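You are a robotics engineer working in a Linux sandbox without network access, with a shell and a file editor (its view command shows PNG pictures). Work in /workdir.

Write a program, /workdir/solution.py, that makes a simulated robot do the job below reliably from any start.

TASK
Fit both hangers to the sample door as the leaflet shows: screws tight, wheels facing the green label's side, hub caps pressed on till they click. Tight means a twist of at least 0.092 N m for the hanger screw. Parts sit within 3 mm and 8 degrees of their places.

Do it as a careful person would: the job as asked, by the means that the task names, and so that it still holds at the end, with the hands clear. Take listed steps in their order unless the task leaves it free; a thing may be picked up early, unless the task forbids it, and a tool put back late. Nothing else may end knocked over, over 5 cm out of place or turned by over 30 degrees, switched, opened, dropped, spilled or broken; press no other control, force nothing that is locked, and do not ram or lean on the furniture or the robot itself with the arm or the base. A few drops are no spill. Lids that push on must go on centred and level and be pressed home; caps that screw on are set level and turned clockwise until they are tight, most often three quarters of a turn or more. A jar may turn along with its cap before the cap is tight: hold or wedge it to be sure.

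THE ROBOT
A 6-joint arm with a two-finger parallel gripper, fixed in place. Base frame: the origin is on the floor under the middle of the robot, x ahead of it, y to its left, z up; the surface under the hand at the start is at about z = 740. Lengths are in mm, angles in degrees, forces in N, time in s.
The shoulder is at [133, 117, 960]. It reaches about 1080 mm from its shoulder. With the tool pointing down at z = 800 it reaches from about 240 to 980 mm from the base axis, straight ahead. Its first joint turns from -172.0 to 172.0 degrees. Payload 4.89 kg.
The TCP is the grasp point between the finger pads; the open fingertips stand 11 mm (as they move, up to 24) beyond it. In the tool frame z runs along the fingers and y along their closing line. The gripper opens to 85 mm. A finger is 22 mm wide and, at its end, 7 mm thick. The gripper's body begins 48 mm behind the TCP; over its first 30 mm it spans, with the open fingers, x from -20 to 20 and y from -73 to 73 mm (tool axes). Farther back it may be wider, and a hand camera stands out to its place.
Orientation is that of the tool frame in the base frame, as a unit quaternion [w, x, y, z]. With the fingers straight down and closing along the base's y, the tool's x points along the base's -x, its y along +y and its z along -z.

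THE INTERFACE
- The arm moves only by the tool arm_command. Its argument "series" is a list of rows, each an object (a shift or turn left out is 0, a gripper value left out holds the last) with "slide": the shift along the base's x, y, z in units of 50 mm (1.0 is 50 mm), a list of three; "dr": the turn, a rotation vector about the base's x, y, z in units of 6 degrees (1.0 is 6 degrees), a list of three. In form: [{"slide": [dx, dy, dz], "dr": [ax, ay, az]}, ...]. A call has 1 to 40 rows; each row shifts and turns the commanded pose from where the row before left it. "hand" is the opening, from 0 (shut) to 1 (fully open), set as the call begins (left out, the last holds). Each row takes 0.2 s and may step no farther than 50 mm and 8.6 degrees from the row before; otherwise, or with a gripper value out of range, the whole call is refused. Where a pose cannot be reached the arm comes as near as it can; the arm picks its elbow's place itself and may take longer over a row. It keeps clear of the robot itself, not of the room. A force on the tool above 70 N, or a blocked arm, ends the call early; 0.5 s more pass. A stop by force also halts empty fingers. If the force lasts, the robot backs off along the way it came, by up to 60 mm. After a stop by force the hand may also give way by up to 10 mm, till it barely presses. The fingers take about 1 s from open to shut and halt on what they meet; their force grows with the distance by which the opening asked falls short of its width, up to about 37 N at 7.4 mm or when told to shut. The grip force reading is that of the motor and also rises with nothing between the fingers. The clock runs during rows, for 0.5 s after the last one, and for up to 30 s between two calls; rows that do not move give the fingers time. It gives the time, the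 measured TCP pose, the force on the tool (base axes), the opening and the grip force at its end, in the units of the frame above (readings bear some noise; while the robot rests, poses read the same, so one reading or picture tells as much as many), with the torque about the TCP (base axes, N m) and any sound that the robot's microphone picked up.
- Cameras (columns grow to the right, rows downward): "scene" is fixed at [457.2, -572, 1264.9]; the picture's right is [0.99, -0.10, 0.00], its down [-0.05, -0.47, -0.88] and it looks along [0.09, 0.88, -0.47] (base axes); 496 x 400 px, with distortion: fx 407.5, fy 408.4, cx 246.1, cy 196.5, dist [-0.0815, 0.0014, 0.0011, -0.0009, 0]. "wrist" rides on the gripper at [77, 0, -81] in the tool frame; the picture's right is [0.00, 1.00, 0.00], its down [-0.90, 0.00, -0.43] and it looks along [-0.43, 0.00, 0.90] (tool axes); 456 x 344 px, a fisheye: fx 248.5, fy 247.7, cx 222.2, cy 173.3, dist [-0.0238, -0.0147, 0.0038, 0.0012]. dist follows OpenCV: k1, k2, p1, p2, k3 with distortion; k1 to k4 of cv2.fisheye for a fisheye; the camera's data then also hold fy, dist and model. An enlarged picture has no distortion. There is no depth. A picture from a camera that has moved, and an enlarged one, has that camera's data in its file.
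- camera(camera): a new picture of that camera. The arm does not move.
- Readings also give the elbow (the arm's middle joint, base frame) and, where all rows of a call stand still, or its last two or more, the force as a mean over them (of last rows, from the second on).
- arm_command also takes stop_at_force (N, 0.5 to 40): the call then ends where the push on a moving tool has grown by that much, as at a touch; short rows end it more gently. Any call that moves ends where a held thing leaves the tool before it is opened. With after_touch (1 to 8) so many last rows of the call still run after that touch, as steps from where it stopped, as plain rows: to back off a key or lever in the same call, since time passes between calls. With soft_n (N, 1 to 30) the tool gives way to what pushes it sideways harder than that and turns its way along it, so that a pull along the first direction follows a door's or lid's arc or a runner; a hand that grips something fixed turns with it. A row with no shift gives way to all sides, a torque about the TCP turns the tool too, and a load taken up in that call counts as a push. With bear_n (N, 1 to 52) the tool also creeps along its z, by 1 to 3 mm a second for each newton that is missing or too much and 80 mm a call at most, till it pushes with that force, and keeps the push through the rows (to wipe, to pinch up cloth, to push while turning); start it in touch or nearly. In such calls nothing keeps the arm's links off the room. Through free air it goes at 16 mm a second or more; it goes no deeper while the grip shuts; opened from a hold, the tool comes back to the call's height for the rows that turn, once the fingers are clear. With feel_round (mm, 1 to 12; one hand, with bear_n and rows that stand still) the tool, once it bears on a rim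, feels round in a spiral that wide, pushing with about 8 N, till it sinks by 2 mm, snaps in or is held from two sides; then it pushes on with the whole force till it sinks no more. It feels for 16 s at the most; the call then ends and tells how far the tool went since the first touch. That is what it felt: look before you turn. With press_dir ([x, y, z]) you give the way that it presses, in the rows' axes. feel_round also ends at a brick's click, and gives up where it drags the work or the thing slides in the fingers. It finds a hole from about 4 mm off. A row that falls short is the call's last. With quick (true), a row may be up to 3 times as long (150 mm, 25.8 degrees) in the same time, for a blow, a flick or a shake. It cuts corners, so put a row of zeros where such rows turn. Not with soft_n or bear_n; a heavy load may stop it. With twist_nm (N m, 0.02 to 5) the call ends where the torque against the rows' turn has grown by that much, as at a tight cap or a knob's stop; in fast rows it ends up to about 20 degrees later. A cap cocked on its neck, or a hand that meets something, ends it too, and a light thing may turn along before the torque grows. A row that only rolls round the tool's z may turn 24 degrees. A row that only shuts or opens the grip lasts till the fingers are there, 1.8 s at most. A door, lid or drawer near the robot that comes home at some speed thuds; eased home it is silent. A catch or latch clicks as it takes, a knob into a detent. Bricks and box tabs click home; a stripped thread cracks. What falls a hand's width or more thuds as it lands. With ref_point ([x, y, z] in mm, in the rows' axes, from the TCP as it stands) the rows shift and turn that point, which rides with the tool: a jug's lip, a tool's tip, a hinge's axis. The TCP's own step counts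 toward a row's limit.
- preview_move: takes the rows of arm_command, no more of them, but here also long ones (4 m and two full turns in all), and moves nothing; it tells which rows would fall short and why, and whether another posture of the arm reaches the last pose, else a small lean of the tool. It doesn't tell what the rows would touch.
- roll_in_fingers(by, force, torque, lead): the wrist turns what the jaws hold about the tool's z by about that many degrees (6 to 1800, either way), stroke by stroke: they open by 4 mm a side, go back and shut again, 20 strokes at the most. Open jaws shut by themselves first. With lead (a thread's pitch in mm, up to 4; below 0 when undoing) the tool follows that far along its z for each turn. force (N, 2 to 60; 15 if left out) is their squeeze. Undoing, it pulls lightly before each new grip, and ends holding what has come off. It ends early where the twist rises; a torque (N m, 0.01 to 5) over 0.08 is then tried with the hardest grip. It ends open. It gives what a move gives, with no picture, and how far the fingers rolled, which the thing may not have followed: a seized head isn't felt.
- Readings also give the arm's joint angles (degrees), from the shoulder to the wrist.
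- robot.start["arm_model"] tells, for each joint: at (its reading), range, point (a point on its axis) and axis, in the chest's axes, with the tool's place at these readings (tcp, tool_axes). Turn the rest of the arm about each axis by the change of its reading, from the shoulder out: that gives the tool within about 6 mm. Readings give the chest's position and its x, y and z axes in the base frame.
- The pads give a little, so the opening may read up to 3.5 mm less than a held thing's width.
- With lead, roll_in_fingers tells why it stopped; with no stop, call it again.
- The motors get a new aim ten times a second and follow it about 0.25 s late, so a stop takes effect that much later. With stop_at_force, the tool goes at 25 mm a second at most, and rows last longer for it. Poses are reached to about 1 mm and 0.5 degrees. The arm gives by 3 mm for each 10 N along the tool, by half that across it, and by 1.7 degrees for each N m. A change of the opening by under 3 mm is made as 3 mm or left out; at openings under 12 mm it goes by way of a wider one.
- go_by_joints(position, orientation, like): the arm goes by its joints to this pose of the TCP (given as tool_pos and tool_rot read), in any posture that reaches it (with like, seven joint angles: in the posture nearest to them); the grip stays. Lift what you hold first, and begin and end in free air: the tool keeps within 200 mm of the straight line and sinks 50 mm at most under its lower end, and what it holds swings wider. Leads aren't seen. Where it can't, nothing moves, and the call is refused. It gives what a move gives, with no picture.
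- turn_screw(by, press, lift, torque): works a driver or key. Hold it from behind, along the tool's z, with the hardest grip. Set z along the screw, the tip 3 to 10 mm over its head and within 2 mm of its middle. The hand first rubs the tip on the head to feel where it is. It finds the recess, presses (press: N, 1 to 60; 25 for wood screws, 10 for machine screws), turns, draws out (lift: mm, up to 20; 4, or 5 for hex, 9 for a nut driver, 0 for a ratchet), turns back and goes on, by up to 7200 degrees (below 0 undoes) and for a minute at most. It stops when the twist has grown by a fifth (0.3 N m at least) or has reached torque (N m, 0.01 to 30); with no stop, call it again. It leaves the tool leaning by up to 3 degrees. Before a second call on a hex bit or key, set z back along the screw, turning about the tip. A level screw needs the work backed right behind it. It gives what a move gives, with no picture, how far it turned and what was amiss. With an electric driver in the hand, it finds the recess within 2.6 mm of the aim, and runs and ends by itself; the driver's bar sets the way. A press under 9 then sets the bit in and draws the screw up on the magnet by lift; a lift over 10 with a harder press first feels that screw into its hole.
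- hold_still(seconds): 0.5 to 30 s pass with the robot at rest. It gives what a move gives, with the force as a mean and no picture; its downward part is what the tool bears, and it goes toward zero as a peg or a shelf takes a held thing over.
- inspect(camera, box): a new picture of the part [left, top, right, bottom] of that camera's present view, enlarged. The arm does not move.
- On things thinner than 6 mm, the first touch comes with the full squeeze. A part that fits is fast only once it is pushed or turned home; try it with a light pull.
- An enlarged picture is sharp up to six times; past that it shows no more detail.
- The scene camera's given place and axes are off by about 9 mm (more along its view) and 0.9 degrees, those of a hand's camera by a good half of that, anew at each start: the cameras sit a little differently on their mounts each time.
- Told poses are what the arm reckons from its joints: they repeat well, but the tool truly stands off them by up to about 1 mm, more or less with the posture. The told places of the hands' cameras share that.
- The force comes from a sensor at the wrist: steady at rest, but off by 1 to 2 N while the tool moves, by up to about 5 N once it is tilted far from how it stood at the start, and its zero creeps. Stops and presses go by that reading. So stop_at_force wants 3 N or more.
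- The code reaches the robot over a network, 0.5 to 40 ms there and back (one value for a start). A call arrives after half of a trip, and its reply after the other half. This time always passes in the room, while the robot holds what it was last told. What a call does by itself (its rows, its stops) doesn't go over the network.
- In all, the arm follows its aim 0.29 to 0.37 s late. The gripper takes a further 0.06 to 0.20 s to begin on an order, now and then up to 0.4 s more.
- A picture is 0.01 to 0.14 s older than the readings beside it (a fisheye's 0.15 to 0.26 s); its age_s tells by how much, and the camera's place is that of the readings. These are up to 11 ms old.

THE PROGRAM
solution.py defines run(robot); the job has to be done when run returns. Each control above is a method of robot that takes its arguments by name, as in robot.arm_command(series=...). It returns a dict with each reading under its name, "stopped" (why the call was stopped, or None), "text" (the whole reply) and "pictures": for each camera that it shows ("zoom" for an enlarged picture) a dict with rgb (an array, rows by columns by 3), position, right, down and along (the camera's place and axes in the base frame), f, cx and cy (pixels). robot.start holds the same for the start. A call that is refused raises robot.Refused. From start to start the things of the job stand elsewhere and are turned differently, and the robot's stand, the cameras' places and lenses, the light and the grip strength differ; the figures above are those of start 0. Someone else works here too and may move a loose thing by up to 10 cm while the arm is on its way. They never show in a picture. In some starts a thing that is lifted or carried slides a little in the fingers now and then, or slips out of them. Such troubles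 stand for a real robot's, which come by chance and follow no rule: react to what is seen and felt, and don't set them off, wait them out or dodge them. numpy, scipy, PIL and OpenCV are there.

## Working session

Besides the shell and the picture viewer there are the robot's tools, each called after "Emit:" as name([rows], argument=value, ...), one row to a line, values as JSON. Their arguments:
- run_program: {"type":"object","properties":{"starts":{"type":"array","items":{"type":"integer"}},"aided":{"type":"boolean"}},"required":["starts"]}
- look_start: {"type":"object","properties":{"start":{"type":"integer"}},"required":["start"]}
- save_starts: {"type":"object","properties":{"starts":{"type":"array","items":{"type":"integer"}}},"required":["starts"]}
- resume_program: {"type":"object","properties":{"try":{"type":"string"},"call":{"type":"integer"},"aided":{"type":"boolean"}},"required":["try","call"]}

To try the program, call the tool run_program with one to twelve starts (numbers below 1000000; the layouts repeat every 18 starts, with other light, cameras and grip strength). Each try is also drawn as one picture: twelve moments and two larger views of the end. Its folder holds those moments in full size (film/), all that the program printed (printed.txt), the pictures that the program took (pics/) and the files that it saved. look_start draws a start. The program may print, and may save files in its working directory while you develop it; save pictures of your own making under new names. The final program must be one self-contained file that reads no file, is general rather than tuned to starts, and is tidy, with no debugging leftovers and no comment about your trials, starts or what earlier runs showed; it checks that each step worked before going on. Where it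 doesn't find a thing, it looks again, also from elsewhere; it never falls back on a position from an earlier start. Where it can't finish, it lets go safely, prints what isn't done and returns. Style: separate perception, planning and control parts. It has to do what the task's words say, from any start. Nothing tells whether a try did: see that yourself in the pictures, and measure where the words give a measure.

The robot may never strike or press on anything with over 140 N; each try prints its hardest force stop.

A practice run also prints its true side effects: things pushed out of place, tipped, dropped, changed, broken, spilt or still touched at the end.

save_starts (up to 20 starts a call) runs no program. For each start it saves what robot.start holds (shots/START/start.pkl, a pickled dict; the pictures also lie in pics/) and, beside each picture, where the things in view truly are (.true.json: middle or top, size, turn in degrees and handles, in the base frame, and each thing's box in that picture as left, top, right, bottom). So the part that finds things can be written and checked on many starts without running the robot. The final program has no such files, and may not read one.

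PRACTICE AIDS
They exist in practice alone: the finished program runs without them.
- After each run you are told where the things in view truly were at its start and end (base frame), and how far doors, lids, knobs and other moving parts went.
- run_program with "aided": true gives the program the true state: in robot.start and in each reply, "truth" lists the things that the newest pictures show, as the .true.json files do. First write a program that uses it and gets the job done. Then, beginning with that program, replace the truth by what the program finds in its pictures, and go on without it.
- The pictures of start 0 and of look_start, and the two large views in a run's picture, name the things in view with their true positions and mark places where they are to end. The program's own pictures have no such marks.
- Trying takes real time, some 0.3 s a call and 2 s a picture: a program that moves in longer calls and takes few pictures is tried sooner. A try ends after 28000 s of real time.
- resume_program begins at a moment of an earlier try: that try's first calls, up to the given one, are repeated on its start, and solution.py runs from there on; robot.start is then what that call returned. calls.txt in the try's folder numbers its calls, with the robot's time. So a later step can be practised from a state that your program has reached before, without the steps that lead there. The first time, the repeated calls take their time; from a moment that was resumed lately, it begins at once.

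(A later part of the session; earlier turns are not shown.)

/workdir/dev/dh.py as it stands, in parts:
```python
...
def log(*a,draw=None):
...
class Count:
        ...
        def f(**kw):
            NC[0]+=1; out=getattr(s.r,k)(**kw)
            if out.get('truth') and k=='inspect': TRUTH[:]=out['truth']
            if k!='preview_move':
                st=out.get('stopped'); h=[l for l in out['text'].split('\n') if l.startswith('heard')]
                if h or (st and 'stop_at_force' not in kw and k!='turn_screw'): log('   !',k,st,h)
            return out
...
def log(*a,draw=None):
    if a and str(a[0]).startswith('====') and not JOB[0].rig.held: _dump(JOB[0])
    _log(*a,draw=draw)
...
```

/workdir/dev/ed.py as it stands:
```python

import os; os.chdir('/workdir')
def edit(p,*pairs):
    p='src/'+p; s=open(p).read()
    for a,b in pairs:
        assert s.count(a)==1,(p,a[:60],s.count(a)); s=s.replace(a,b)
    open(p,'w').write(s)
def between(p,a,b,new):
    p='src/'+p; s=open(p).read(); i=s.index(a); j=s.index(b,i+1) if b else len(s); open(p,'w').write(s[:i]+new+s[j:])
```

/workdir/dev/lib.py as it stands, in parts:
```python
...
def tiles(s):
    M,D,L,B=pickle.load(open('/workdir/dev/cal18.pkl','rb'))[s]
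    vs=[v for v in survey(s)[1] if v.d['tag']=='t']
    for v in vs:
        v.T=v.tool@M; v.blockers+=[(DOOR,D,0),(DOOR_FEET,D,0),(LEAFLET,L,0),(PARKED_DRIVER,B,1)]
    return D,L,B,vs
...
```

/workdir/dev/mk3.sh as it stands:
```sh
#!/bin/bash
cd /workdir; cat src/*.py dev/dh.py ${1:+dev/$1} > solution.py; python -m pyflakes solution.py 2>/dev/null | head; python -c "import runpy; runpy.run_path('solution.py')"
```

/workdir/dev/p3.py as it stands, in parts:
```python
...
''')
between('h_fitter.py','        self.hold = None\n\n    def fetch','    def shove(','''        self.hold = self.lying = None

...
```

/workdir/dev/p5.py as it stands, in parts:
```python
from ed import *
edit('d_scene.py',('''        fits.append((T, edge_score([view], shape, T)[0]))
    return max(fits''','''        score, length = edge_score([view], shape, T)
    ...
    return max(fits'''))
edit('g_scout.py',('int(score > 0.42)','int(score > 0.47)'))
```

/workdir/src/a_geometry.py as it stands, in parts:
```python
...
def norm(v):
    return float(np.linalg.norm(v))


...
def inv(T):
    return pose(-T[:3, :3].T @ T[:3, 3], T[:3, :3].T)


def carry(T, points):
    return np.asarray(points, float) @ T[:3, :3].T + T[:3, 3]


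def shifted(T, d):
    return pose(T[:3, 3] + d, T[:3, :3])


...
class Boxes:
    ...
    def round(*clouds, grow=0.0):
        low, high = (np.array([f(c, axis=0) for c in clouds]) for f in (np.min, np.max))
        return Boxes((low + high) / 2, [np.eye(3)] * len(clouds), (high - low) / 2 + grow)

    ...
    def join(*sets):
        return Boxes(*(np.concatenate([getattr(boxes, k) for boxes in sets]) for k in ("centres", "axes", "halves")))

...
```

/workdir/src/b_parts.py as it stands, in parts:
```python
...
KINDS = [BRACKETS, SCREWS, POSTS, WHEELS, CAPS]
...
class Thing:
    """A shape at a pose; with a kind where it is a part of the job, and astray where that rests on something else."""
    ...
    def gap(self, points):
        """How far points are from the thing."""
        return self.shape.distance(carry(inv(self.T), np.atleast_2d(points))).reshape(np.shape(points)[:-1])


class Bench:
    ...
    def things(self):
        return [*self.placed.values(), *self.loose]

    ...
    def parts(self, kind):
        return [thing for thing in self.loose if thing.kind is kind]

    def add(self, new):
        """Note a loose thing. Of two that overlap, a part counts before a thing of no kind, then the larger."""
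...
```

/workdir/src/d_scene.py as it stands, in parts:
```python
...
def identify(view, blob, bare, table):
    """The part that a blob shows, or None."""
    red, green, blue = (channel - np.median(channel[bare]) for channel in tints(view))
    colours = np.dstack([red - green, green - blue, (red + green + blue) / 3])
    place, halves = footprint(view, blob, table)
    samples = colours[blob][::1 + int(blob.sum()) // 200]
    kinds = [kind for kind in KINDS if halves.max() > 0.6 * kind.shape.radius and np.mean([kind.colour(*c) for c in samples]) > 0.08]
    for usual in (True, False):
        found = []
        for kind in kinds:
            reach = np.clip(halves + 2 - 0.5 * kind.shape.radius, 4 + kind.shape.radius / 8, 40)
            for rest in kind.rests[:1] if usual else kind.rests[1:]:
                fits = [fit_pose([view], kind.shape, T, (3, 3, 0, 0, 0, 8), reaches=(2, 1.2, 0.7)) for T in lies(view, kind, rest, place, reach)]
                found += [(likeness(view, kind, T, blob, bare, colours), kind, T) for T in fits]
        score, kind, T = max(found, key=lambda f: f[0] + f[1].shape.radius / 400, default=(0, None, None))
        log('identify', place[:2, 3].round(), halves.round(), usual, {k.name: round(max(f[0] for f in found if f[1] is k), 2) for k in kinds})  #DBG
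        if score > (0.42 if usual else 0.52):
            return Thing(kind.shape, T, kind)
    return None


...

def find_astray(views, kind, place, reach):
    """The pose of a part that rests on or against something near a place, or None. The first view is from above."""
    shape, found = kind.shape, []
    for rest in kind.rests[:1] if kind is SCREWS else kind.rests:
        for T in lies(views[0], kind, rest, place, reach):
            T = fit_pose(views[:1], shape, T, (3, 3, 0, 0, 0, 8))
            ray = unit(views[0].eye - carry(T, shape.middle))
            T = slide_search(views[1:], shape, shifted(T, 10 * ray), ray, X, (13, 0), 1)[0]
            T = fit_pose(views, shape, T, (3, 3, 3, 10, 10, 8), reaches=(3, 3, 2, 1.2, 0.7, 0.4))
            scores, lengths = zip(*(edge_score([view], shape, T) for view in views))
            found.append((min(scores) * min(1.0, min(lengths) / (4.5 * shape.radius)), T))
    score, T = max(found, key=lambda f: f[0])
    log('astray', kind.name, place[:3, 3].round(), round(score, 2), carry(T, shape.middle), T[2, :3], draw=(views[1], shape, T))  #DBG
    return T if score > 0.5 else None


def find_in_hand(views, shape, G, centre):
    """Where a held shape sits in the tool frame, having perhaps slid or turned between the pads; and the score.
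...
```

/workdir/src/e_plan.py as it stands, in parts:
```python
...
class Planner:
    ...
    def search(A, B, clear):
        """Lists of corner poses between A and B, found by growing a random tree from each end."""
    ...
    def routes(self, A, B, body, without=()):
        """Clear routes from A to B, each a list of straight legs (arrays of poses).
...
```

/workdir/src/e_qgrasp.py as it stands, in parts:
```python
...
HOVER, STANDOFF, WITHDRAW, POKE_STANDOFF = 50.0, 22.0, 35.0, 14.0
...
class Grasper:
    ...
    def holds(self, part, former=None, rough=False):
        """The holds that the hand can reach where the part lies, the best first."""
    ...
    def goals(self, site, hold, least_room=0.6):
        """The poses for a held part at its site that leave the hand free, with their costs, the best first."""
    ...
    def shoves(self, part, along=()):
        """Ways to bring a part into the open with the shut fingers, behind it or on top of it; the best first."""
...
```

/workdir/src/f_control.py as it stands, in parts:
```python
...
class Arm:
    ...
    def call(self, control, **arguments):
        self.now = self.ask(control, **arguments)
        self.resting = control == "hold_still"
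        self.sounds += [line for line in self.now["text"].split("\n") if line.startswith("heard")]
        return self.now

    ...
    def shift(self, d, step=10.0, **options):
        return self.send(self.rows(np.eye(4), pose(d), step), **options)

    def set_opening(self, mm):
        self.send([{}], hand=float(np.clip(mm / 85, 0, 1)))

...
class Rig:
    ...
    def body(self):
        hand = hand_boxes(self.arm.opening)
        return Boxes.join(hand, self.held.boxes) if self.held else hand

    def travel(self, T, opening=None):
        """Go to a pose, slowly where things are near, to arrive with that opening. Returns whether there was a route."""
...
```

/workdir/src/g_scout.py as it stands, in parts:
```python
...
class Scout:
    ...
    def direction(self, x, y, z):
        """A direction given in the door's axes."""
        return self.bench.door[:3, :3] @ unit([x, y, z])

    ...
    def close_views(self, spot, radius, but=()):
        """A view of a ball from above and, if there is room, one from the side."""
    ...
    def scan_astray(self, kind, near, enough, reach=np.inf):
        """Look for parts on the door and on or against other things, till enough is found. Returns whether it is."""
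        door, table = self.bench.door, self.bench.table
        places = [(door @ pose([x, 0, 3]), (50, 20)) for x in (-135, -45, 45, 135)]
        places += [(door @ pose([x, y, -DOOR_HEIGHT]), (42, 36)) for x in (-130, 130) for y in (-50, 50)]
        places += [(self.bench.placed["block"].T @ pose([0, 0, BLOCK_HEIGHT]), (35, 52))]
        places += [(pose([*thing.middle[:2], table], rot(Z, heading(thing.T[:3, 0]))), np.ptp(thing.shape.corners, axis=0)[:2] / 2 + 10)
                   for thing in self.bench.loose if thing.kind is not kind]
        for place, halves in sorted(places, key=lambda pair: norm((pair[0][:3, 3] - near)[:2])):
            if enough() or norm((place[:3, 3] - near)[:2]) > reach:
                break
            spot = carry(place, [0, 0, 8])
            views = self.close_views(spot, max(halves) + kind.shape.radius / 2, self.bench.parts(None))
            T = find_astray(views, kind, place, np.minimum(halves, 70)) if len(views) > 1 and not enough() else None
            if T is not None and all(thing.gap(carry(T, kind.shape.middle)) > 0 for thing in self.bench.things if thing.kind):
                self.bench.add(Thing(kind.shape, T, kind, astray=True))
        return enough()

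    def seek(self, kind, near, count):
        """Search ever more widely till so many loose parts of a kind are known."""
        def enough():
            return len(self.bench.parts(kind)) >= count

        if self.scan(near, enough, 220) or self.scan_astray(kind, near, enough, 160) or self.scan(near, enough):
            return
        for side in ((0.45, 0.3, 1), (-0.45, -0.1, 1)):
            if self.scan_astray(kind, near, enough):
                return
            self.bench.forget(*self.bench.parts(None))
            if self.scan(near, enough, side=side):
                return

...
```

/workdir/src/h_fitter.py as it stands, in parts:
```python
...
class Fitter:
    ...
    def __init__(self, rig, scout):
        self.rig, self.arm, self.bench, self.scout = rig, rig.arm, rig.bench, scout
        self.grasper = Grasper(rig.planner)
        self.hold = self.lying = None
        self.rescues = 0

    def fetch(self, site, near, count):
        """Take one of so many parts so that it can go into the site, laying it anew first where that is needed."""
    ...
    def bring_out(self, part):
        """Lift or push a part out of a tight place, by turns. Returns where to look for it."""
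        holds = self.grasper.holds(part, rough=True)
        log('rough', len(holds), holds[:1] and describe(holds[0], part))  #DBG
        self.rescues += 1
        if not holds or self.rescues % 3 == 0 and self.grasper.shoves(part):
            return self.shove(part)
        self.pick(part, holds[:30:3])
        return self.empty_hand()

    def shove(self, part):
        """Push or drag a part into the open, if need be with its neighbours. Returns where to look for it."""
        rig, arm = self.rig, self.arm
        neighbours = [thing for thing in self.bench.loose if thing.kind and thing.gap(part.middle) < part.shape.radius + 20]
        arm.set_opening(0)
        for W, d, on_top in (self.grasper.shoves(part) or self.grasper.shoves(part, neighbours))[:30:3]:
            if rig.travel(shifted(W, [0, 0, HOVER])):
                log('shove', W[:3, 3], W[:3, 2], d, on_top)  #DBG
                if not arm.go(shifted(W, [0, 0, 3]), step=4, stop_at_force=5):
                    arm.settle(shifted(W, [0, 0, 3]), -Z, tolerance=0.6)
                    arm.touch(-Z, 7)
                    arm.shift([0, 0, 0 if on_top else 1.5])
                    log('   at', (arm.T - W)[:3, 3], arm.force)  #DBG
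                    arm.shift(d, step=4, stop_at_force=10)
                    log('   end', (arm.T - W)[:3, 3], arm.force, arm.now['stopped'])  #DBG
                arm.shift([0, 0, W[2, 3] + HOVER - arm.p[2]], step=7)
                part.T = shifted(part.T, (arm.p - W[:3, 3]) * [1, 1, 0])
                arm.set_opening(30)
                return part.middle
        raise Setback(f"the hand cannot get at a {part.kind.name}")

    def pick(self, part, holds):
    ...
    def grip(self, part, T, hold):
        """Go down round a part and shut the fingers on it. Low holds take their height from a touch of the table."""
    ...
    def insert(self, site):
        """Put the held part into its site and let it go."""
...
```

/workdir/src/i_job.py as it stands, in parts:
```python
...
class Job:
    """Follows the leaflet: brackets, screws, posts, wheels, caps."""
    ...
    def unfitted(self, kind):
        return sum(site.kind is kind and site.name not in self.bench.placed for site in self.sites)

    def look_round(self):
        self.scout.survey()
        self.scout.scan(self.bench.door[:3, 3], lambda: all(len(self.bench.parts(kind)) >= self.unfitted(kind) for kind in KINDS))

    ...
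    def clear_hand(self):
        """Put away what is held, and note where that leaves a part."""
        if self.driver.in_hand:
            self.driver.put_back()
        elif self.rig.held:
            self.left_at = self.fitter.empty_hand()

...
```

View /tmp/a.png

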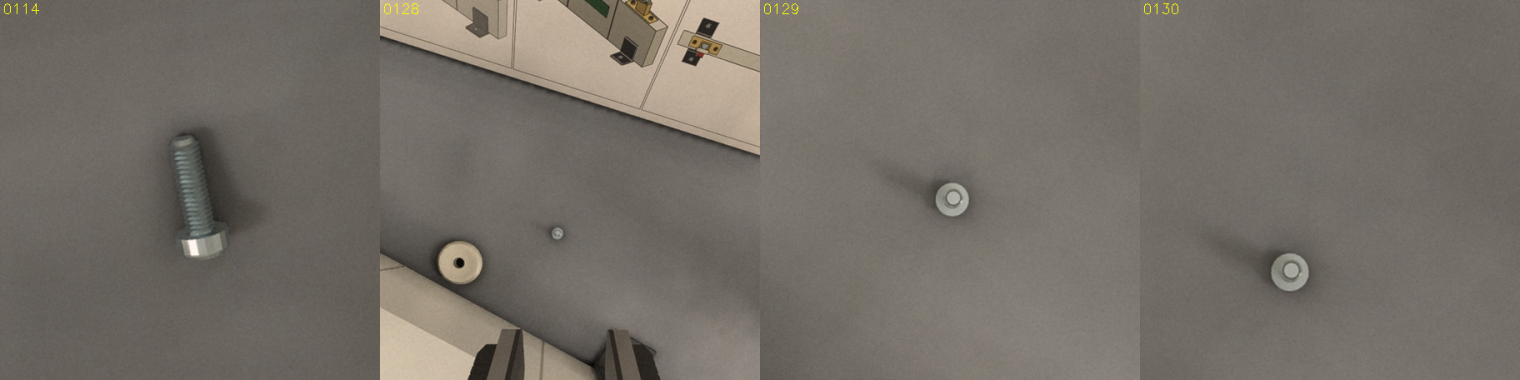

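```bash
cd /workdir && cat > /tmp/e.py <<'E'
import sys; sys.path.insert(0,'/workdir/dev')
from ed import *
edit('d_scene.py',
('''    kinds = [kind for kind in KINDS if halves.max() > 0.6 * kind.shape.radius and np.mean([kind.colour(*c) for c in samples]) > 0.08]
''','''    kinds = [kind for kind in KINDS if np.mean([kind.colour(*c) for c in samples]) > 0.08]
'''),
('''            for rest in kind.rests[:1] if usual else kind.rests[1:]:
''','''            for rest in kind.rests[:1] if usual else kind.rests[1:]:
                if halves.max() < 0.63 * np.abs(carry(rest, kind.shape.corners)[:, :2]).max():
                    continue
'''),
("{k.name: round(max(f[0] for f in found if f[1] is k), 2) for k in kinds}","{k.name: round(max([f[0] for f in found if f[1] is k] + [0]), 2) for k in kinds}"),
('''def find_astray(views, kind, place, reach):
    """The pose of a part that rests on or against something near a place, or None. The first view is from above."""
''','''def find_astray(views, kind, place, reach, solids):
    """The score and the pose of the likeliest part on or against the solid things near a place. The first view is from above."""
'''),
('''            found.append((min(scores) * min(1.0, min(lengths) / (4.5 * shape.radius)), T))
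''','''            apart = all(thing.gap(carry(T, shape.corners)).min() > -2.5 for thing in solids)
            found.append((apart * min(scores) * min(1.0, min(lengths) / (4.5 * shape.radius)), T))
'''),
('''    return T if score > 0.5 else None


def find_in_hand''','''    return score, T


def find_in_hand'''))
between('g_scout.py','''        for place, halves in sorted(places''','''    def seek(self''','''        best = 0, None
        for place, halves in sorted(places, key=lambda pair: norm((pair[0][:3, 3] - near)[:2])):
            if enough() or best[0] > 0.55 or norm((place[:3, 3] - near)[:2]) > reach:
                break
            views = self.close_views(carry(place, [0, 0, 8]), max(halves) + kind.shape.radius / 2, self.bench.parts(None))
            if len(views) > 1 and not enough():
                solids = [thing for thing in self.bench.things if thing.kind or thing not in self.bench.loose]
                best = max(best, find_astray(views, kind, place, np.minimum(halves, 70), solids), key=lambda found: found[0])
        if best[0] > 0.44 and not enough():
            self.bench.add(Thing(kind.shape, best[1], kind, astray=True))
            return True
        return enough()

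''')
edit('g_scout.py',('''"""Look for parts on the door and on or against other things, till enough is found. Returns whether it is."""''','''"""Look for a part on the door and on or against other things. Returns whether one, or else enough, is found."""'''))
edit('h_fitter.py',
('''        """Lift or push a part out of a tight place, by turns. Returns where to look for it."""''','''        """Lift a part out of a tight place, or push it out where that fails. Returns where to look for it."""'''),
('''        self.rescues += 1
        if not holds or self.rescues % 3 == 0 and self.grasper.shoves(part):
            return self.shove(part)
        self.pick(part, holds[:30:3])
''','''        self.lifts += 1
        if not holds or self.lifts % 3 == 0 and part.bottom < self.bench.table + 20 and self.grasper.shoves(part):
            return self.shove(part)
        self.pick(part, holds[:30:3])
        self.lifts = 0
'''),("self.rescues = 0","self.lifts = 0"),
("arm.shift([0, 0, 0 if on_top else 1.5])","arm.shift([0, 0, -1.5 if on_top else 1.5])"))
E
python /tmp/e.py
cat > dev/x21.py <<'E'

def run(robot):
    job=Job(Count(robot)); job.look_round(); f=job.fitter; g=f.grasper; b=job.bench; D=b.door; rig=job.rig; arm=rig.arm
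    rng=np.random.default_rng(int(abs(D[0,3]*1000))%100000)
    for kind in [KINDS[i] for i in rng.permutation(5)]:
        near=D[:3,3]
        for n in range(4):
            site=rng.choice([i for i,s in enumerate(job.sites) if s.kind is kind]); site=job.sites[site]; c0=NC[0]; ok=False
            log('====',kind.name,n)
            for t in range(6):
                try:
                    job.clear_hand()
                    if job.left_at is not None: near,job.left_at=job.left_at,None
                    f.fetch(site,near,job.unfitted(kind)); ok=True; break
                except Setback as why:
                    log('SETBACK',why)
                    if 'to be seen' in str(why): break
            log('RESULT',kind.name,n,ok,NC[0]-c0)
            if not ok or NC[0]>2600: break
            try:
                if n==3: job.clear_hand(); job.left_at=None; break
                way=job.scout.direction(*site.way); home=g.goals(site,f.hold._replace(G=rig.held.T),-1.5)[0][0]
                out=shifted(home@inv(rig.held.T),-way*(site.depth+STANDOFF)+[0,0,45])
                poses=np.concatenate(next(rig.planner.routes(arm.T,out,rig.body())))
                rig.travel(poses[int(len(poses)*rng.uniform(.25,1)**.7)-1])
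                near=arm.p; log('DROP',carry(inv(D),carry(arm.T,rig.held.middle)).round())
                arm.set_opening(min(85,f.hold.grip.width+20)); rig.held=f.hold=None; arm.call('hold_still',seconds=2)
            except (Setback,StopIteration,IndexError) as why: log('SETBACK (drop)',why)
        if NC[0]>2600: break
    log('real',round(time.time()-T0))
E
dev/mk3.sh x21.py
```

```text
(no output)
```

Emit:
run_program(starts=[21,28,29,30,32,33,37,42])

```text
start 21: the program ran to its end; ended at 4557 s after 3305 calls; force stops 0; side effects: hg hub2 on the floor; picture: runs/047_start21/film.png
truly, at the start (base frame, mm): hanger bracket middle [832.0, 405.0, 753.0], turned -67.0 degrees; axle post middle [581.0, 395.0, 755.0], turned 73.0 degrees; nylon wheel middle [736.0, 505.0, 745.0], turned -74.0 degrees; hanger bracket middle [646.0, 269.0, 753.0], turned 80.0 degrees; axle post middle [682.0, 557.0, 755.0], turned 96.0 degrees; nylon wheel middle [564.0, 47.0, 745.0], turned 156.0 degrees; hanger screw middle [567.0, 201.0, 743.0], turned -174.0 degrees; hanger screw middle [590.0, 143.0, 743.0], turned 70.0 degrees; hub cap middle [517.0, 135.0, 745.0], turned 73.0 degrees; hanger screw middle [610.0, 34.0, 743.0], turned 123.0 degrees; hanger screw middle [579.0, 306.0, 743.0], turned -115.0 degrees; hub cap middle [646.0, 382.0, 745.0], turned -36.0 degrees; electric cross screwdriver middle [809.0, 30.0, 899.0], turned -119.0 degrees; way bar (green end pushed in: it drives in; red: o middle [805.0, 32.0, 848.0], slid to 5.0 (shut -5.0, open 5.0); screw block middle [670.0, -10.0, 750.0], turned -90.0 degrees; electric cross screwdriver shaft middle [809.0, 29.0, 795.0], turned to -0.0 degrees (shut 0.0, open 360.0)
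truly, at the end (base frame, mm): hanger bracket middle [825.0, 433.0, 753.0], turned -67.0 degrees; nylon wheel middle [827.0, 503.0, 745.0], turned -70.0 degrees; axle post middle [682.0, 557.0, 755.0], turned 96.0 degrees; nylon wheel middle [591.0, -135.0, 745.0], turned 63.0 degrees; hanger screw middle [590.0, 143.0, 743.0], turned 70.0 degrees; hanger screw middle [732.0, 408.0, 845.0], turned 91.0 degrees; pull handle middle [810.0, -210.0, 750.0], turned -2.0 degrees; rubber door stop middle [685.0, -210.0, 750.0], turned -90.0 degrees; fittings box lid flap middle [677.0, -323.0, 741.0], turned to 0.0 degrees (shut 90.0, open 0.0); fittings box right lid wing middle [793.0, -411.0, 741.0], turned to 0.0 degrees (shut 90.0, open 0.0); screw block middle [670.0, -10.0, 750.0], turned -90.0 degrees; fittings box lid middle [677.0, -414.0, 741.0], turned to 0.0 degrees (shut 90.0, open 0.0); tool block middle [810.0, 29.0, 775.0], turned -119.0 degrees; electric cross screwdriver middle [809.0, 30.0, 899.0], turned -119.0 degrees; fittings box left lid wing middle [561.0, -411.0, 741.0], turned to 0.0 degrees (shut 90.0, open 0.0); box leaflet middle [1024.0, -540.0, 873.0], turned -90.0 degrees
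truly, parts that move: way bar (green end pushed in: it drives in; red: o slides from -5 (shut) to 5 (open) mm: 5 at the start, 5 to 5 on the way, 5 at the end; electric cross screwdriver shaft turns from 0 (shut) to 360 (open) degrees: -0 at the start, -0 to -0 on the way, -0 at the end; fittings box lid flap turns from 90 (shut) to 0 (open) degrees: 0 at the start, 0 to 0 on the way, 0 at the end; fittings box left lid wing turns from 90 (shut) to 0 (open) degrees: 0 at the start, 0 to 0 on the way, 0 at the end; fittings box lid turns from 90 (shut) to 0 (open) degrees: 0 at the start, 0 to 0 on the way, 0 at the end; fittings box right lid wing turns from 90 (shut) to 0 (open) degrees: 0 at the start, 0 to 0 on the way, 0 at the end; fittings box left back ear turns from 90 (shut) to 0 (open) degrees: 0 at the start, 0 to 0 on the way, 0 at the end

start 28: the program ran to its end; ended at 3583 s after 2222 calls; force stops 0; side effects: none; picture: runs/047_start28/film.png
truly, at the start (base frame, mm): hanger bracket middle [513.0, 770.0, 753.0], turned 54.0 degrees; axle post middle [621.0, 631.0, 755.0], turned 52.0 degrees; nylon wheel middle [523.0, 453.0, 745.0], turned 68.0 degrees; hanger bracket middle [405.0, 429.0, 753.0], turned 107.0 degrees; axle post middle [441.0, 581.0, 755.0], turned -8.0 degrees; nylon wheel middle [427.0, 235.0, 745.0], turned 0.0 degrees; hanger screw middle [473.0, 218.0, 743.0], turned 142.0 degrees; hanger screw middle [447.0, 138.0, 743.0], turned 152.0 degrees; hanger screw middle [472.0, 364.0, 743.0], turned -117.0 degrees; hub cap middle [531.0, 360.0, 745.0], turned 108.0 degrees
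truly, at the end (base frame, mm): 
truly, parts that move: way bar (green end pushed in: it drives in; red: o slides from -5 (shut) to 5 (open) mm: 5 at the start, 5 to 5 on the way, 5 at the end; electric cross screwdriver shaft turns from 0 (shut) to 360 (open) degrees: -0 at the start, -0 to -0 on the way, -0 at the end; fittings box lid flap turns from 90 (shut) to 0 (open) degrees: 0 at the start, 0 to 0 on the way, 0 at the end

start 29: the program ran to its end; ended at 6519 s after 4063 calls; force stops 0; side effects: fb handle was pushed out of place; picture: runs/047_start29/film.png
truly, at the start (base frame, mm): hanger bracket middle [540.0, 364.0, 753.0], turned 100.0 degrees; axle post middle [568.0, 296.0, 755.0], turned -89.0 degrees; nylon wheel middle [498.0, 533.0, 745.0], turned -114.0 degrees; hanger bracket middle [750.0, 686.0, 753.0], turned 125.0 degrees; axle post middle [589.0, 644.0, 755.0], turned -126.0 degrees; nylon wheel middle [818.0, 509.0, 745.0], turned -17.0 degrees; hub cap middle [812.0, 372.0, 745.0], turned 97.0 degrees; hub cap middle [500.0, 283.0, 745.0], turned 67.0 degrees; electric cross screwdriver middle [760.0, 157.0, 899.0], turned -83.0 degrees; way bar (green end pushed in: it drives in; red: o middle [756.0, 156.0, 848.0], slid to 5.0 (shut -5.0, open 5.0); screw block middle [620.0, 90.0, 750.0], turned -90.0 degrees; tool block middle [762.0, 157.0, 775.0], turned -83.0 degrees; rubber door stop middle [635.0, -110.0, 750.0], turned -90.0 degrees
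truly, at the end (base frame, mm): hanger bracket middle [540.0, 364.0, 753.0], turned 100.0 degrees; axle post middle [668.0, 300.0, 851.0], turned 8.0 degrees; nylon wheel middle [498.0, 533.0, 745.0], turned -114.0 degrees; hanger bracket middle [750.0, 686.0, 753.0], turned 125.0 degrees; axle post middle [580.0, 608.0, 749.0], turned 100.0 degrees; nylon wheel middle [1034.0, 270.0, 757.0], turned -173.0 degrees; hanger screw middle [638.0, 9.0, 743.0], turned -33.0 degrees; hub cap middle [812.0, 372.0, 745.0], turned 97.0 degrees; hanger screw middle [514.0, 46.0, 743.0], turned -136.0 degrees; hub cap middle [500.0, 283.0, 745.0], turned 67.0 degrees; rubber door stop middle [635.0, -110.0, 750.0], turned -90.0 degrees; fittings box lid flap middle [627.0, -223.0, 741.0], turned to 0.0 degrees (shut 90.0, open 0.0); fittings box lid middle [627.0, -314.0, 741.0], turned to 0.0 degrees (shut 90.0, open 0.0); screw block middle [620.0, 90.0, 750.0], turned -90.0 degrees; fittings box left lid wing middle [511.0, -311.0, 741.0], turned to 0.0 degrees (shut 90.0, open 0.0); pull handle middle [572.0, 105.0, 762.0], turned 0.0 degrees
truly, parts that move: way bar (green end pushed in: it drives in; red: o slides from -5 (shut) to 5 (open) mm: 5 at the start, 5 to 5 on the way, 5 at the end; electric cross screwdriver shaft turns from 0 (shut) to 360 (open) degrees: -0 at the start, -0 to -0 on the way, -0 at the end; fittings box lid flap turns from 90 (shut) to 0 (open) degrees: 0 at the start, 0 to 0 on the way, 0 at the end; fittings box left lid wing turns from 90 (shut) to 0 (open) degrees: 0 at the start, 0 to 0 on the way, 0 at the end; fittings box lid turns from 90 (shut) to 0 (open) degrees: 0 at the start, 0 to 0 on the way, 0 at the end; fittings box right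 lid wing turns from 90 (shut) to 0 (open) degrees: 0 at the start, 0 to 0 on the way, 0 at the end; fittings box back wall turns from 90 (shut) to 0 (open) degrees: -0 at the start, -0 to -0 on the way, -0 at the end; fittings box left back ear turns from 90 (shut) to 0 (open) degrees: 0 at the start, 0 to 0 on the way, 0 at the end

start 30: the program ran to its end; ended at 4232 s after 3128 calls; force stops 0; side effects: hg hub2 on the floor; picture: runs/047_start30/film.png
truly, at the start (base frame, mm): hanger bracket middle [557.0, 718.0, 753.0], turned -105.0 degrees; axle post middle [659.0, 629.0, 755.0], turned 33.0 degrees; nylon wheel middle [473.0, 465.0, 745.0], turned 179.0 degrees; hanger bracket middle [724.0, 717.0, 753.0], turned 92.0 degrees; axle post middle [619.0, 435.0, 755.0], turned 146.0 degrees; nylon wheel middle [549.0, 180.0, 745.0], turned 145.0 degrees; hanger screw middle [596.0, 262.0, 743.0], turned -109.0 degrees; hanger screw middle [520.0, 215.0, 743.0], turned 125.0 degrees; hub cap middle [762.0, 431.0, 745.0], turned -27.0 degrees; hanger screw middle [505.0, 102.0, 743.0], turned 153.0 degrees; hub cap middle [565.0, 449.0, 745.0], turned -173.0 degrees; screw block middle [620.0, 140.0, 750.0], turned -90.0 degrees; electric cross screwdriver middle [781.0, 104.0, 899.0], turned -94.0 degrees; way bar (green end pushed in: it drives in; red: o middle [776.0, 104.0, 848.0], slid to 5.0 (shut -5.0, open 5.0); electric cross screwdriver shaft middle [782.0, 104.0, 795.0], turned to -0.0 degrees (shut 0.0, open 360.0); tool block middle [782.0, 104.0, 775.0], turned -94.0 degrees
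truly, at the end (base frame, mm): hanger bracket middle [557.0, 718.0, 753.0], turned -105.0 degrees; axle post middle [659.0, 629.0, 755.0], turned 33.0 degrees; nylon wheel middle [473.0, 465.0, 745.0], turned 179.0 degrees; hanger bracket middle [724.0, 717.0, 753.0], turned 92.0 degrees; axle post middle [619.0, 435.0, 755.0], turned 146.0 degrees; hub cap middle [817.0, 564.0, 746.0], turned -3.0 degrees; hanger screw middle [505.0, 102.0, 743.0], turned 153.0 degrees; pull handle middle [760.0, -60.0, 750.0], turned -2.0 degrees; rubber door stop middle [635.0, -60.0, 750.0], turned -90.0 degrees; fittings box lid flap middle [627.0, -173.0, 741.0], turned to 0.0 degrees (shut 90.0, open 0.0); tool block middle [782.0, 104.0, 775.0], turned -94.0 degrees; electric cross screwdriver middle [781.0, 104.0, 899.0], turned -94.0 degrees; fittings box right lid wing middle [743.0, -261.0, 741.0], turned to 0.0 degrees (shut 90.0, open 0.0); screw block middle [620.0, 140.0, 750.0], turned -90.0 degrees; fittings box lid middle [627.0, -264.0, 741.0], turned to 0.0 degrees (shut 90.0, open 0.0); fittings box left lid wing middle [511.0, -261.0, 741.0], turned to 0.0 degrees (shut 90.0, open 0.0)
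truly, parts that move: way bar (green end pushed in: it drives in; red: o slides from -5 (shut) to 5 (open) mm: 5 at the start, 5 to 5 on the way, 5 at the end; electric cross screwdriver shaft turns from 0 (shut) to 360 (open) degrees: -0 at the start, -0 to -0 on the way, -0 at the end; fittings box right lid wing turns from 90 (shut) to 0 (open) degrees: 0 at the start, 0 to 0 on the way, 0 at the end; fittings box lid flap turns from 90 (shut) to 0 (open) degrees: 0 at the start, 0 to 0 on the way, 0 at the end; fittings box left lid wing turns from 90 (shut) to 0 (open) degrees: 0 at the start, 0 to 0 on the way, 0 at the end; fittings box lid turns from 90 (shut) to 0 (open) degrees: 0 at the start, 0 to 0 on the way, 0 at the end; fittings box left back ear turns from 90 (shut) to 0 (open) degrees: 0 at the start, 0 to 0 on the way, 0 at the end

start 32: the program ran to its end; ended at 3637 s after 2631 calls; force stops 0; side effects: hg wheel2 on the floor; hg hub2 is still touched; picture: runs/047_start32/film.png
truly, at the start (base frame, mm): hanger bracket middle [648.0, 725.0, 753.0], turned -52.0 degrees; axle post middle [449.0, 713.0, 755.0], turned -79.0 degrees; nylon wheel middle [512.0, 437.0, 745.0], turned 20.0 degrees; hanger bracket middle [629.0, 642.0, 753.0], turned -16.0 degrees; axle post middle [457.0, 578.0, 755.0], turned 78.0 degrees; nylon wheel middle [715.0, 401.0, 745.0], turned -180.0 degrees; hanger screw middle [514.0, 354.0, 743.0], turned 24.0 degrees; hub cap middle [588.0, 328.0, 745.0], turned -145.0 degrees; hub cap middle [473.0, 246.0, 745.0], turned 72.0 degrees
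truly, at the end (base frame, mm): hanger bracket middle [648.0, 725.0, 753.0], turned -52.0 degrees; axle post middle [449.0, 713.0, 755.0], turned -79.0 degrees; nylon wheel middle [512.0, 437.0, 745.0], turned 20.0 degrees; hanger bracket middle [629.0, 642.0, 753.0], turned -16.0 degrees; axle post middle [457.0, 578.0, 755.0], turned 78.0 degrees; hanger screw middle [603.0, 326.0, 743.0], turned -126.0 degrees; hanger screw middle [502.0, 199.0, 743.0], turned -145.0 degrees; hub cap middle [498.0, 389.0, 748.0], turned -29.0 degrees; hanger screw middle [535.0, 250.0, 743.0], turned 119.0 degrees; hanger screw middle [554.0, 571.0, 743.0], turned 17.0 degrees; hub cap middle [473.0, 247.0, 796.0], turned 72.0 degrees; screw block middle [570.0, 140.0, 750.0], turned -90.0 degrees; tool block middle [711.0, 100.0, 775.0], turned -55.0 degrees; electric cross screwdriver middle [710.0, 99.0, 899.0], turned -55.0 degrees; rubber door stop middle [585.0, -60.0, 750.0], turned -90.0 degrees; pull handle middle [710.0, -60.0, 750.0], turned -2.0 degrees
truly, parts that move: way bar (green end pushed in: it drives in; red: o slides from -5 (shut) to 5 (open) mm: 5 at the start, 5 to 5 on the way, 5 at the end; electric cross screwdriver shaft turns from 0 (shut) to 360 (open) degrees: -0 at the start, -0 to -0 on the way, -0 at the end; fittings box lid flap turns from 90 (shut) to 0 (open) degrees: 0 at the start, 0 to 0 on the way, 0 at the end; fittings box left lid wing turns from 90 (shut) to 0 (open) degrees: 0 at the start, 0 to 0 on the way, 0 at the end; fittings box lid turns from 90 (shut) to 0 (open) degrees: 0 at the start, 0 to 0 on the way, 0 at the end; fittings box right lid wing turns from 90 (shut) to 0 (open) degrees: 0 at the start, 0 to 0 on the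 way, 0 at the end; fittings box left back ear turns from 90 (shut) to 0 (open) degrees: 0 at the start, 0 to 0 on the way, 0 at the end

start 33: the program ran to its end; ended at 4132 s after 2688 calls; force stops 0; side effects: hg screw2 is still touched; picture: runs/047_start33/film.png
truly, at the start (base frame, mm): hanger bracket middle [692.0, 699.0, 753.0], turned -94.0 degrees; axle post middle [691.0, 595.0, 755.0], turned 85.0 degrees; nylon wheel middle [454.0, 222.0, 745.0], turned -26.0 degrees; hanger bracket middle [567.0, 610.0, 753.0], turned -110.0 degrees; axle post middle [463.0, 368.0, 755.0], turned -128.0 degrees; nylon wheel middle [520.0, 176.0, 745.0], turned 4.0 degrees; hanger screw middle [483.0, 3.0, 743.0], turned 115.0 degrees; hanger screw middle [505.0, 71.0, 743.0], turned 123.0 degrees; hub cap middle [560.0, 538.0, 745.0], turned 65.0 degrees; hanger screw middle [564.0, 128.0, 743.0], turned -95.0 degrees; hanger screw middle [517.0, -86.0, 743.0], turned 158.0 degrees; hub cap middle [583.0, 371.0, 745.0], turned 112.0 degrees; electric cross screwdriver middle [687.0, -26.0, 899.0], turned -100.0 degrees; way bar (green end pushed in: it drives in; red: o middle [682.0, -26.0, 848.0], slid to 5.0 (shut -5.0, open 5.0); electric cross screwdriver shaft middle [687.0, -27.0, 795.0], turned to -0.0 degrees (shut 0.0, open 360.0); tool block middle [688.0, -27.0, 775.0], turned -100.0 degrees
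truly, at the end (base frame, mm): hanger bracket middle [692.0, 699.0, 753.0], turned -94.0 degrees; axle post middle [530.0, 334.0, 749.0], turned 19.0 degrees; nylon wheel middle [411.0, 210.0, 745.0], turned -69.0 degrees; hanger bracket middle [590.0, 635.0, 753.0], turned 100.0 degrees; axle post middle [495.0, 445.0, 750.0], turned -103.0 degrees; nylon wheel middle [490.0, 255.0, 745.0], turned 70.0 degrees; hanger screw middle [483.0, 3.0, 743.0], turned 115.0 degrees; hanger screw middle [505.0, 67.0, 794.0], turned 101.0 degrees; hub cap middle [490.0, 474.0, 745.0], turned 63.0 degrees; hanger screw middle [632.0, 179.0, 845.0], turned -159.0 degrees; hanger screw middle [517.0, -86.0, 743.0], turned 158.0 degrees; hub cap middle [542.0, 544.0, 748.0], turned -104.0 degrees; screw block middle [570.0, 40.0, 750.0], turned -90.0 degrees; way bar (green end pushed in: it drives in; red: o middle [682.0, -26.0, 848.0], slid to 5.0 (shut -5.0, open 5.0); electric cross screwdriver shaft middle [687.0, -27.0, 795.0], turned to -0.0 degrees (shut 0.0, open 360.0); tool block middle [688.0, -27.0, 775.0], turned -100.0 degrees
truly, parts that move: way bar (green end pushed in: it drives in; red: o slides from -5 (shut) to 5 (open) mm: 5 at the start, 5 to 5 on the way, 5 at the end; electric cross screwdriver shaft turns from 0 (shut) to 360 (open) degrees: -0 at the start, -0 to -0 on the way, -0 at the end; fittings box lid flap turns from 90 (shut) to 0 (open) degrees: 0 at the start, 0 to 0 on the way, 0 at the end; fittings box left lid wing turns from 90 (shut) to 0 (open) degrees: 0 at the start, 0 to 0 on the way, 0 at the end

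start 37: the program ran to its end; ended at 7699 s after 5126 calls; force stops 0; side effects: hg wheel1 on the floor; picture: runs/047_start37/film.png
truly, at the start (base frame, mm): hanger bracket middle [673.0, 639.0, 753.0], turned 60.0 degrees; nylon wheel middle [601.0, 457.0, 745.0], turned -41.0 degrees; hanger bracket middle [590.0, 377.0, 753.0], turned -145.0 degrees; axle post middle [502.0, 483.0, 755.0], turned 8.0 degrees; nylon wheel middle [646.0, 232.0, 745.0], turned -78.0 degrees; hanger screw middle [527.0, 242.0, 743.0], turned 82.0 degrees; hanger screw middle [845.0, 23.0, 743.0], turned 108.0 degrees; hub cap middle [693.0, 329.0, 745.0], turned 100.0 degrees; hanger screw middle [636.0, 123.0, 744.0], turned -175.0 degrees; hanger screw middle [577.0, 82.0, 743.0], turned -178.0 degrees; hub cap middle [672.0, 281.0, 745.0], turned -19.0 degrees
truly, at the end (base frame, mm): hanger bracket middle [673.0, 639.0, 753.0], turned 60.0 degrees; axle post middle [689.0, 229.0, 749.0], turned 9.0 degrees; hanger bracket middle [590.0, -85.0, 753.0], turned 163.0 degrees; axle post middle [590.0, 555.0, 755.0], turned 38.0 degrees; nylon wheel middle [545.0, 238.0, 745.0], turned -139.0 degrees; hanger screw middle [845.0, 23.0, 743.0], turned 108.0 degrees; hub cap middle [673.0, 299.0, 745.0], turned -70.0 degrees; hanger screw middle [577.0, 82.0, 743.0], turned -178.0 degrees; hub cap middle [709.0, 95.0, 748.0], turned 63.0 degrees; rubber door stop middle [685.0, -160.0, 750.0], turned -90.0 degrees; fittings box lid flap middle [677.0, -273.0, 741.0], turned to 0.0 degrees (shut 90.0, open 0.0); pull handle middle [810.0, -160.0, 750.0], turned -2.0 degrees; screw block middle [670.0, 40.0, 750.0], turned -90.0 degrees; fittings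 box lid middle [677.0, -364.0, 741.0], turned to 0.0 degrees (shut 90.0, open 0.0); fittings box right lid wing middle [793.0, -361.0, 741.0], turned to 0.0 degrees (shut 90.0, open 0.0); fittings box left lid wing middle [561.0, -361.0, 741.0], turned to 0.0 degrees (shut 90.0, open 0.0)
truly, parts that move: way bar (green end pushed in: it drives in; red: o slides from -5 (shut) to 5 (open) mm: 5 at the start, 5 to 5 on the way, 5 at the end; electric cross screwdriver shaft turns from 0 (shut) to 360 (open) degrees: -0 at the start, -0 to -0 on the way, -0 at the end; fittings box lid flap turns from 90 (shut) to 0 (open) degrees: 0 at the start, 0 to 0 on the way, 0 at the end; fittings box left lid wing turns from 90 (shut) to 0 (open) degrees: 0 at the start, 0 to 0 on the way, 0 at the end; fittings box lid turns from 90 (shut) to 0 (open) degrees: 0 at the start, 0 to 0 on the way, 0 at the end; fittings box left back ear turns from 90 (shut) to 0 (open) degrees: 0 at the start, 0 to 0 on the way, 0 at the end; fittings box right lid wing turns from 90 (shut) to 0 (open) degrees: 0 at the start, 0 to 0 on the way, 0 at the end

start 42: the program ran to its end; ended at 4723 s after 3209 calls; force stops 0; side effects: hg wheel1 on the floor; picture: runs/047_start42/film.png
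truly, at the start (base frame, mm): hanger bracket middle [710.0, 556.0, 753.0], turned 180.0 degrees; axle post middle [459.0, 494.0, 755.0], turned -27.0 degrees; nylon wheel middle [611.0, 611.0, 745.0], turned -48.0 degrees; hanger bracket middle [616.0, 705.0, 753.0], turned 135.0 degrees; axle post middle [693.0, 392.0, 755.0], turned -146.0 degrees; nylon wheel middle [477.0, 112.0, 745.0], turned 180.0 degrees; hub cap middle [522.0, 53.0, 745.0], turned 163.0 degrees; electric cross screwdriver middle [755.0, 130.0, 899.0], turned -90.0 degrees; way bar (green end pushed in: it drives in; red: o middle [750.0, 130.0, 848.0], slid to 5.0 (shut -5.0, open 5.0); rubber door stop middle [585.0, -110.0, 750.0], turned -90.0 degrees; screw block middle [570.0, 90.0, 750.0], turned -90.0 degrees; pull handle middle [710.0, -110.0, 750.0], turned -2.0 degrees; fittings box lid flap middle [577.0, -223.0, 741.0], turned to 0.0 degrees (shut 90.0, open 0.0); tool block middle [756.0, 130.0, 775.0], turned -90.0 degrees
truly, at the end (base frame, mm): hanger bracket middle [490.0, 545.0, 753.0], turned 80.0 degrees; axle post middle [489.0, 425.0, 755.0], turned -170.0 degrees; hanger bracket middle [616.0, 705.0, 753.0], turned 135.0 degrees; axle post middle [519.0, 680.0, 755.0], turned 0.0 degrees; nylon wheel middle [477.0, 107.0, 745.0], turned 180.0 degrees; hub cap middle [472.0, -15.0, 748.0], turned 142.0 degrees; hub cap middle [522.0, 53.0, 745.0], turned 163.0 degrees; rubber door stop middle [585.0, -110.0, 750.0], turned -90.0 degrees; fittings box lid flap middle [577.0, -223.0, 741.0], turned to 0.0 degrees (shut 90.0, open 0.0); pull handle middle [710.0, -110.0, 750.0], turned -2.0 degrees; screw block middle [570.0, 90.0, 750.0], turned -90.0 degrees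; fittings box lid middle [577.0, -314.0, 741.0], turned to 0.0 degrees (shut 90.0, open 0.0); fittings box right lid wing middle [693.0, -311.0, 741.0], turned to 0.0 degrees (shut 90.0, open 0.0); fittings box left lid wing middle [461.0, -311.0, 741.0], turned to 0.0 degrees (shut 90.0, open 0.0); way bar (green end pushed in: it drives in; red: o middle [750.0, 130.0, 848.0], slid to 5.0 (shut -5.0, open 5.0); tool block middle [756.0, 130.0, 775.0], turned -90.0 degrees
truly, parts that move: way bar (green end pushed in: it drives in; red: o slides from -5 (shut) to 5 (open) mm: 5 at the start, 5 to 5 on the way, 5 at the end; fittings box lid flap turns from 90 (shut) to 0 (open) degrees: 0 at the start, 0 to 0 on the way, 0 at the end; electric cross screwdriver shaft turns from 0 (shut) to 360 (open) degrees: -0 at the start, -0 to -0 on the way, -0 at the end; fittings box lid turns from 90 (shut) to 0 (open) degrees: 0 at the start, 0 to 0 on the way, 0 at the end; fittings box left lid wing turns from 90 (shut) to 0 (open) degrees: 0 at the start, 0 to 0 on the way, 0 at the end; fittings box right lid wing turns from 90 (shut) to 0 (open) degrees: 0 at the start, 0 to 0 on the way, 0 at the end; fittings box left back ear turns from 90 (shut) to 0 (open) degrees: 0 at the start, 0 to 0 on the way, 0 at the end; fittings box back wall turns from 90 (shut) to 0 (open) degrees: -0 at the start, -0 to -0 on the way, -0 at the end
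```

```bash
cd /workdir; python - <<'E'
import re,glob
for d in sorted(glob.glob('runs/047_start*')):
    out=[]; drop=''; sb=[]
    for l in open(d+'/log.txt'):
        if 'DROP' in l: drop=re.sub(r'[\[\].]','',l.split('DROP')[1]).split(); drop=','.join(drop)
        if 'SETBACK' in l: sb.append(re.sub(r'^(a|the) ','',l.split('SETBACK')[1].strip())[:22])
        if 'RESULT' in l:
            w=l.split(); 
            if w[4]!='True' or int(w[5])>150: out.append(f"{w[0]}{w[2]} drop({drop}) {w[4]} {w[5]} {sorted(set(sb))}")
            drop=''; sb=[]
    n=open(d+'/log.txt').read().count('DROP')
    print('##',d[-2:],n,'drops'); print('\n'.join(out))
E
```

```text
## 21 7 drops
[614]screw drop(135,14,68) True 480 ['fingers missed a screw']
[1332]screw drop(-118,57,76) True 714 []
[3305]cap drop(113,59,67) False 1675 ['cap has been moved', 'fingers missed a cap', 'hand met something at ']
## 28 15 drops
[761]bracket drop(15,52,83) True 292 ['bracket slid in the fi']
[1177]screw drop(93,29,41) True 282 ['screw cannot be laid r']
[1622]screw drop(-75,4,79) True 440 []
[1951]post drop() True 319 []
[2110]post drop(133,21,108) True 155 []
## 29 4 drops
[406]post drop(-5,37,73) True 232 ['post cannot be laid ri']
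[578]post drop(108,14,116) True 168 []
[1969]post drop(-14,16,120) False 1387 ['post cannot be laid ri', 'post has been moved']
[4063]wheel drop(-12,-15,85) False 2061 ['hand cannot get at a w']
## 30 2 drops
[3128]cap drop(-85,63,68) False 2947 ['cap has been moved', 'hand met something at ']
## 32 6 drops
[2140]wheel drop(-99,35,88) False 2019 ['hand cannot get at a w', 'wheel has been moved']
[2435]screw drop(-75,45,32) False 182 ['hand cannot get at a s']
## 33 13 drops
[1804]post drop(87,-24,127) False 1188 ['post cannot be laid ri']
[2688]screw drop(-144,9,69) True 546 []
## 37 10 drops
[1261]post drop(65,87,28) True 447 ['post cannot be laid ri']
[5126]wheel drop(115,54,90) False 3724 ['wheel has been moved']
## 42 13 drops
[347]post drop(-43,63,70) True 158 []
[3209]wheel drop(168,41,89) False 2023 ['wheel has been moved']
```

```bash
cd /workdir && python - <<'E'
import re,glob
for d in sorted(glob.glob('runs/04[345]_start*')):
    out=[];step=''
    try: L=open(d+'/log.txt').read().split('\n')
    except: L=open(d+'/printed.txt').read().split('\n')
    for l in L:
        if '====' in l: step=l.split()[-1]
        if 'SETBACK' in l and ('left the tool' in l or 'slipped' in l):
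            m=re.search(r'at \[(.*)\]',l); out.append(step+'('+(','.join(m.group(1).replace('.','').split()) if m else '?')+')'+('T' if 'thud' in l else ''))
    if out: print(d[5:8],d[14:],*out)
E
```

```text
043 1 bracket(?)T bracket(?)T bracket(?)T
043 3 bracket(?)
044 1 screw(?) screw(?)
044 3 post(?) post(?) post(?)
044 8 screw(?) post(?)
045 12 bracket(358,69,45)
045 14 bracket(314,-11,102)T screw(-102,132,-26)
045 15 screw(-234,129,-19) wheel(57,102,64)T
045 19 screw(-3,140,-6)T
045 26 wheel(-116,75,98)T
045 27 screw(93,78,102)T
```

```bash
cd /workdir && awk -F'[][]' '$2>=610 && $2<=860' runs/047_start33/log.txt | grep -E "DROP|lie|holds|rough|gripped|SETB|in hand|shove" | cut -c1-230 | head -24
```

```text
[612] in hand [0.67 0.67 0.68] 0 [([ 0.1, -0. ], -0.0), ([0.2, 0. ], 0.0), ([0.1, 0.9], 0.3)]
[614] DROP [ 87. -24. 127.]
[685] holds post [ 50. -82. -93.] 0 [] staging None
[685] rough 161 {'lean': 6, 'az': -20, 'camup': True, 'w': 14.0, 'op': 26.0, 'cost': 1.2}
[698] gripped 12.2 [ 0.13  0.03 -0.05]
[717] lie post [(-91, 0.18), (188, 0.61), (50, 0.39), (-49, 0.19)]
[717] holds post [ 25. 105. -92.] 0 [] staging None
[717] rough 1456 {'lean': 0, 'az': -180, 'camup': True, 'w': 14.0, 'op': 26.0, 'cost': 0.7}
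[729] gripped 12.2 [ 0.15 -0.36 -0.57]
[748] lie post [(-100, 0.17), (177, 0.6), (37, 0.36), (-39, 0.2)]
[748] holds post [ 25. 105. -92.] 0 [] staging None
[748] rough 1456 {'lean': 0, 'az': -161, 'camup': True, 'w': 14.0, 'op': 26.0, 'cost': 0.7}
[758] gripped 12.2 [ 0.4   0.06 -0.27]
[777] lie post [(-100, 0.17), (192, 0.62), (52, 0.39), (-50, 0.19)]
[777] holds post [ 25. 105. -92.] 0 [] staging None
[777] rough 1462 {'lean': 0, 'az': -162, 'camup': True, 'w': 14.0, 'op': 26.0, 'cost': 0.7}
[789] gripped 12.2 [ 0.24 -0.2   0.13]
[808] lie post [(-90, 0.18), (194, 0.62), (56, 0.4), (-49, 0.19)]
[808] holds post [ 25. 105. -92.] 0 [] staging None
[808] rough 1458 {'lean': 0, 'az': -180, 'camup': True, 'w': 14.0, 'op': 26.0, 'cost': 0.7}
[818] gripped 12.2 [ 0.34 -0.04 -0.27]
[837] lie post [(-80, 0.2), (189, 0.62), (58, 0.4), (-46, 0.2)]
[837] holds post [ 25. 105. -92.] 0 [] staging None
[837] rough 1449 {'lean': 0, 'az': -166, 'camup': True, 'w': 14.0, 'op': 26.0, 'cost': 0.7}
```

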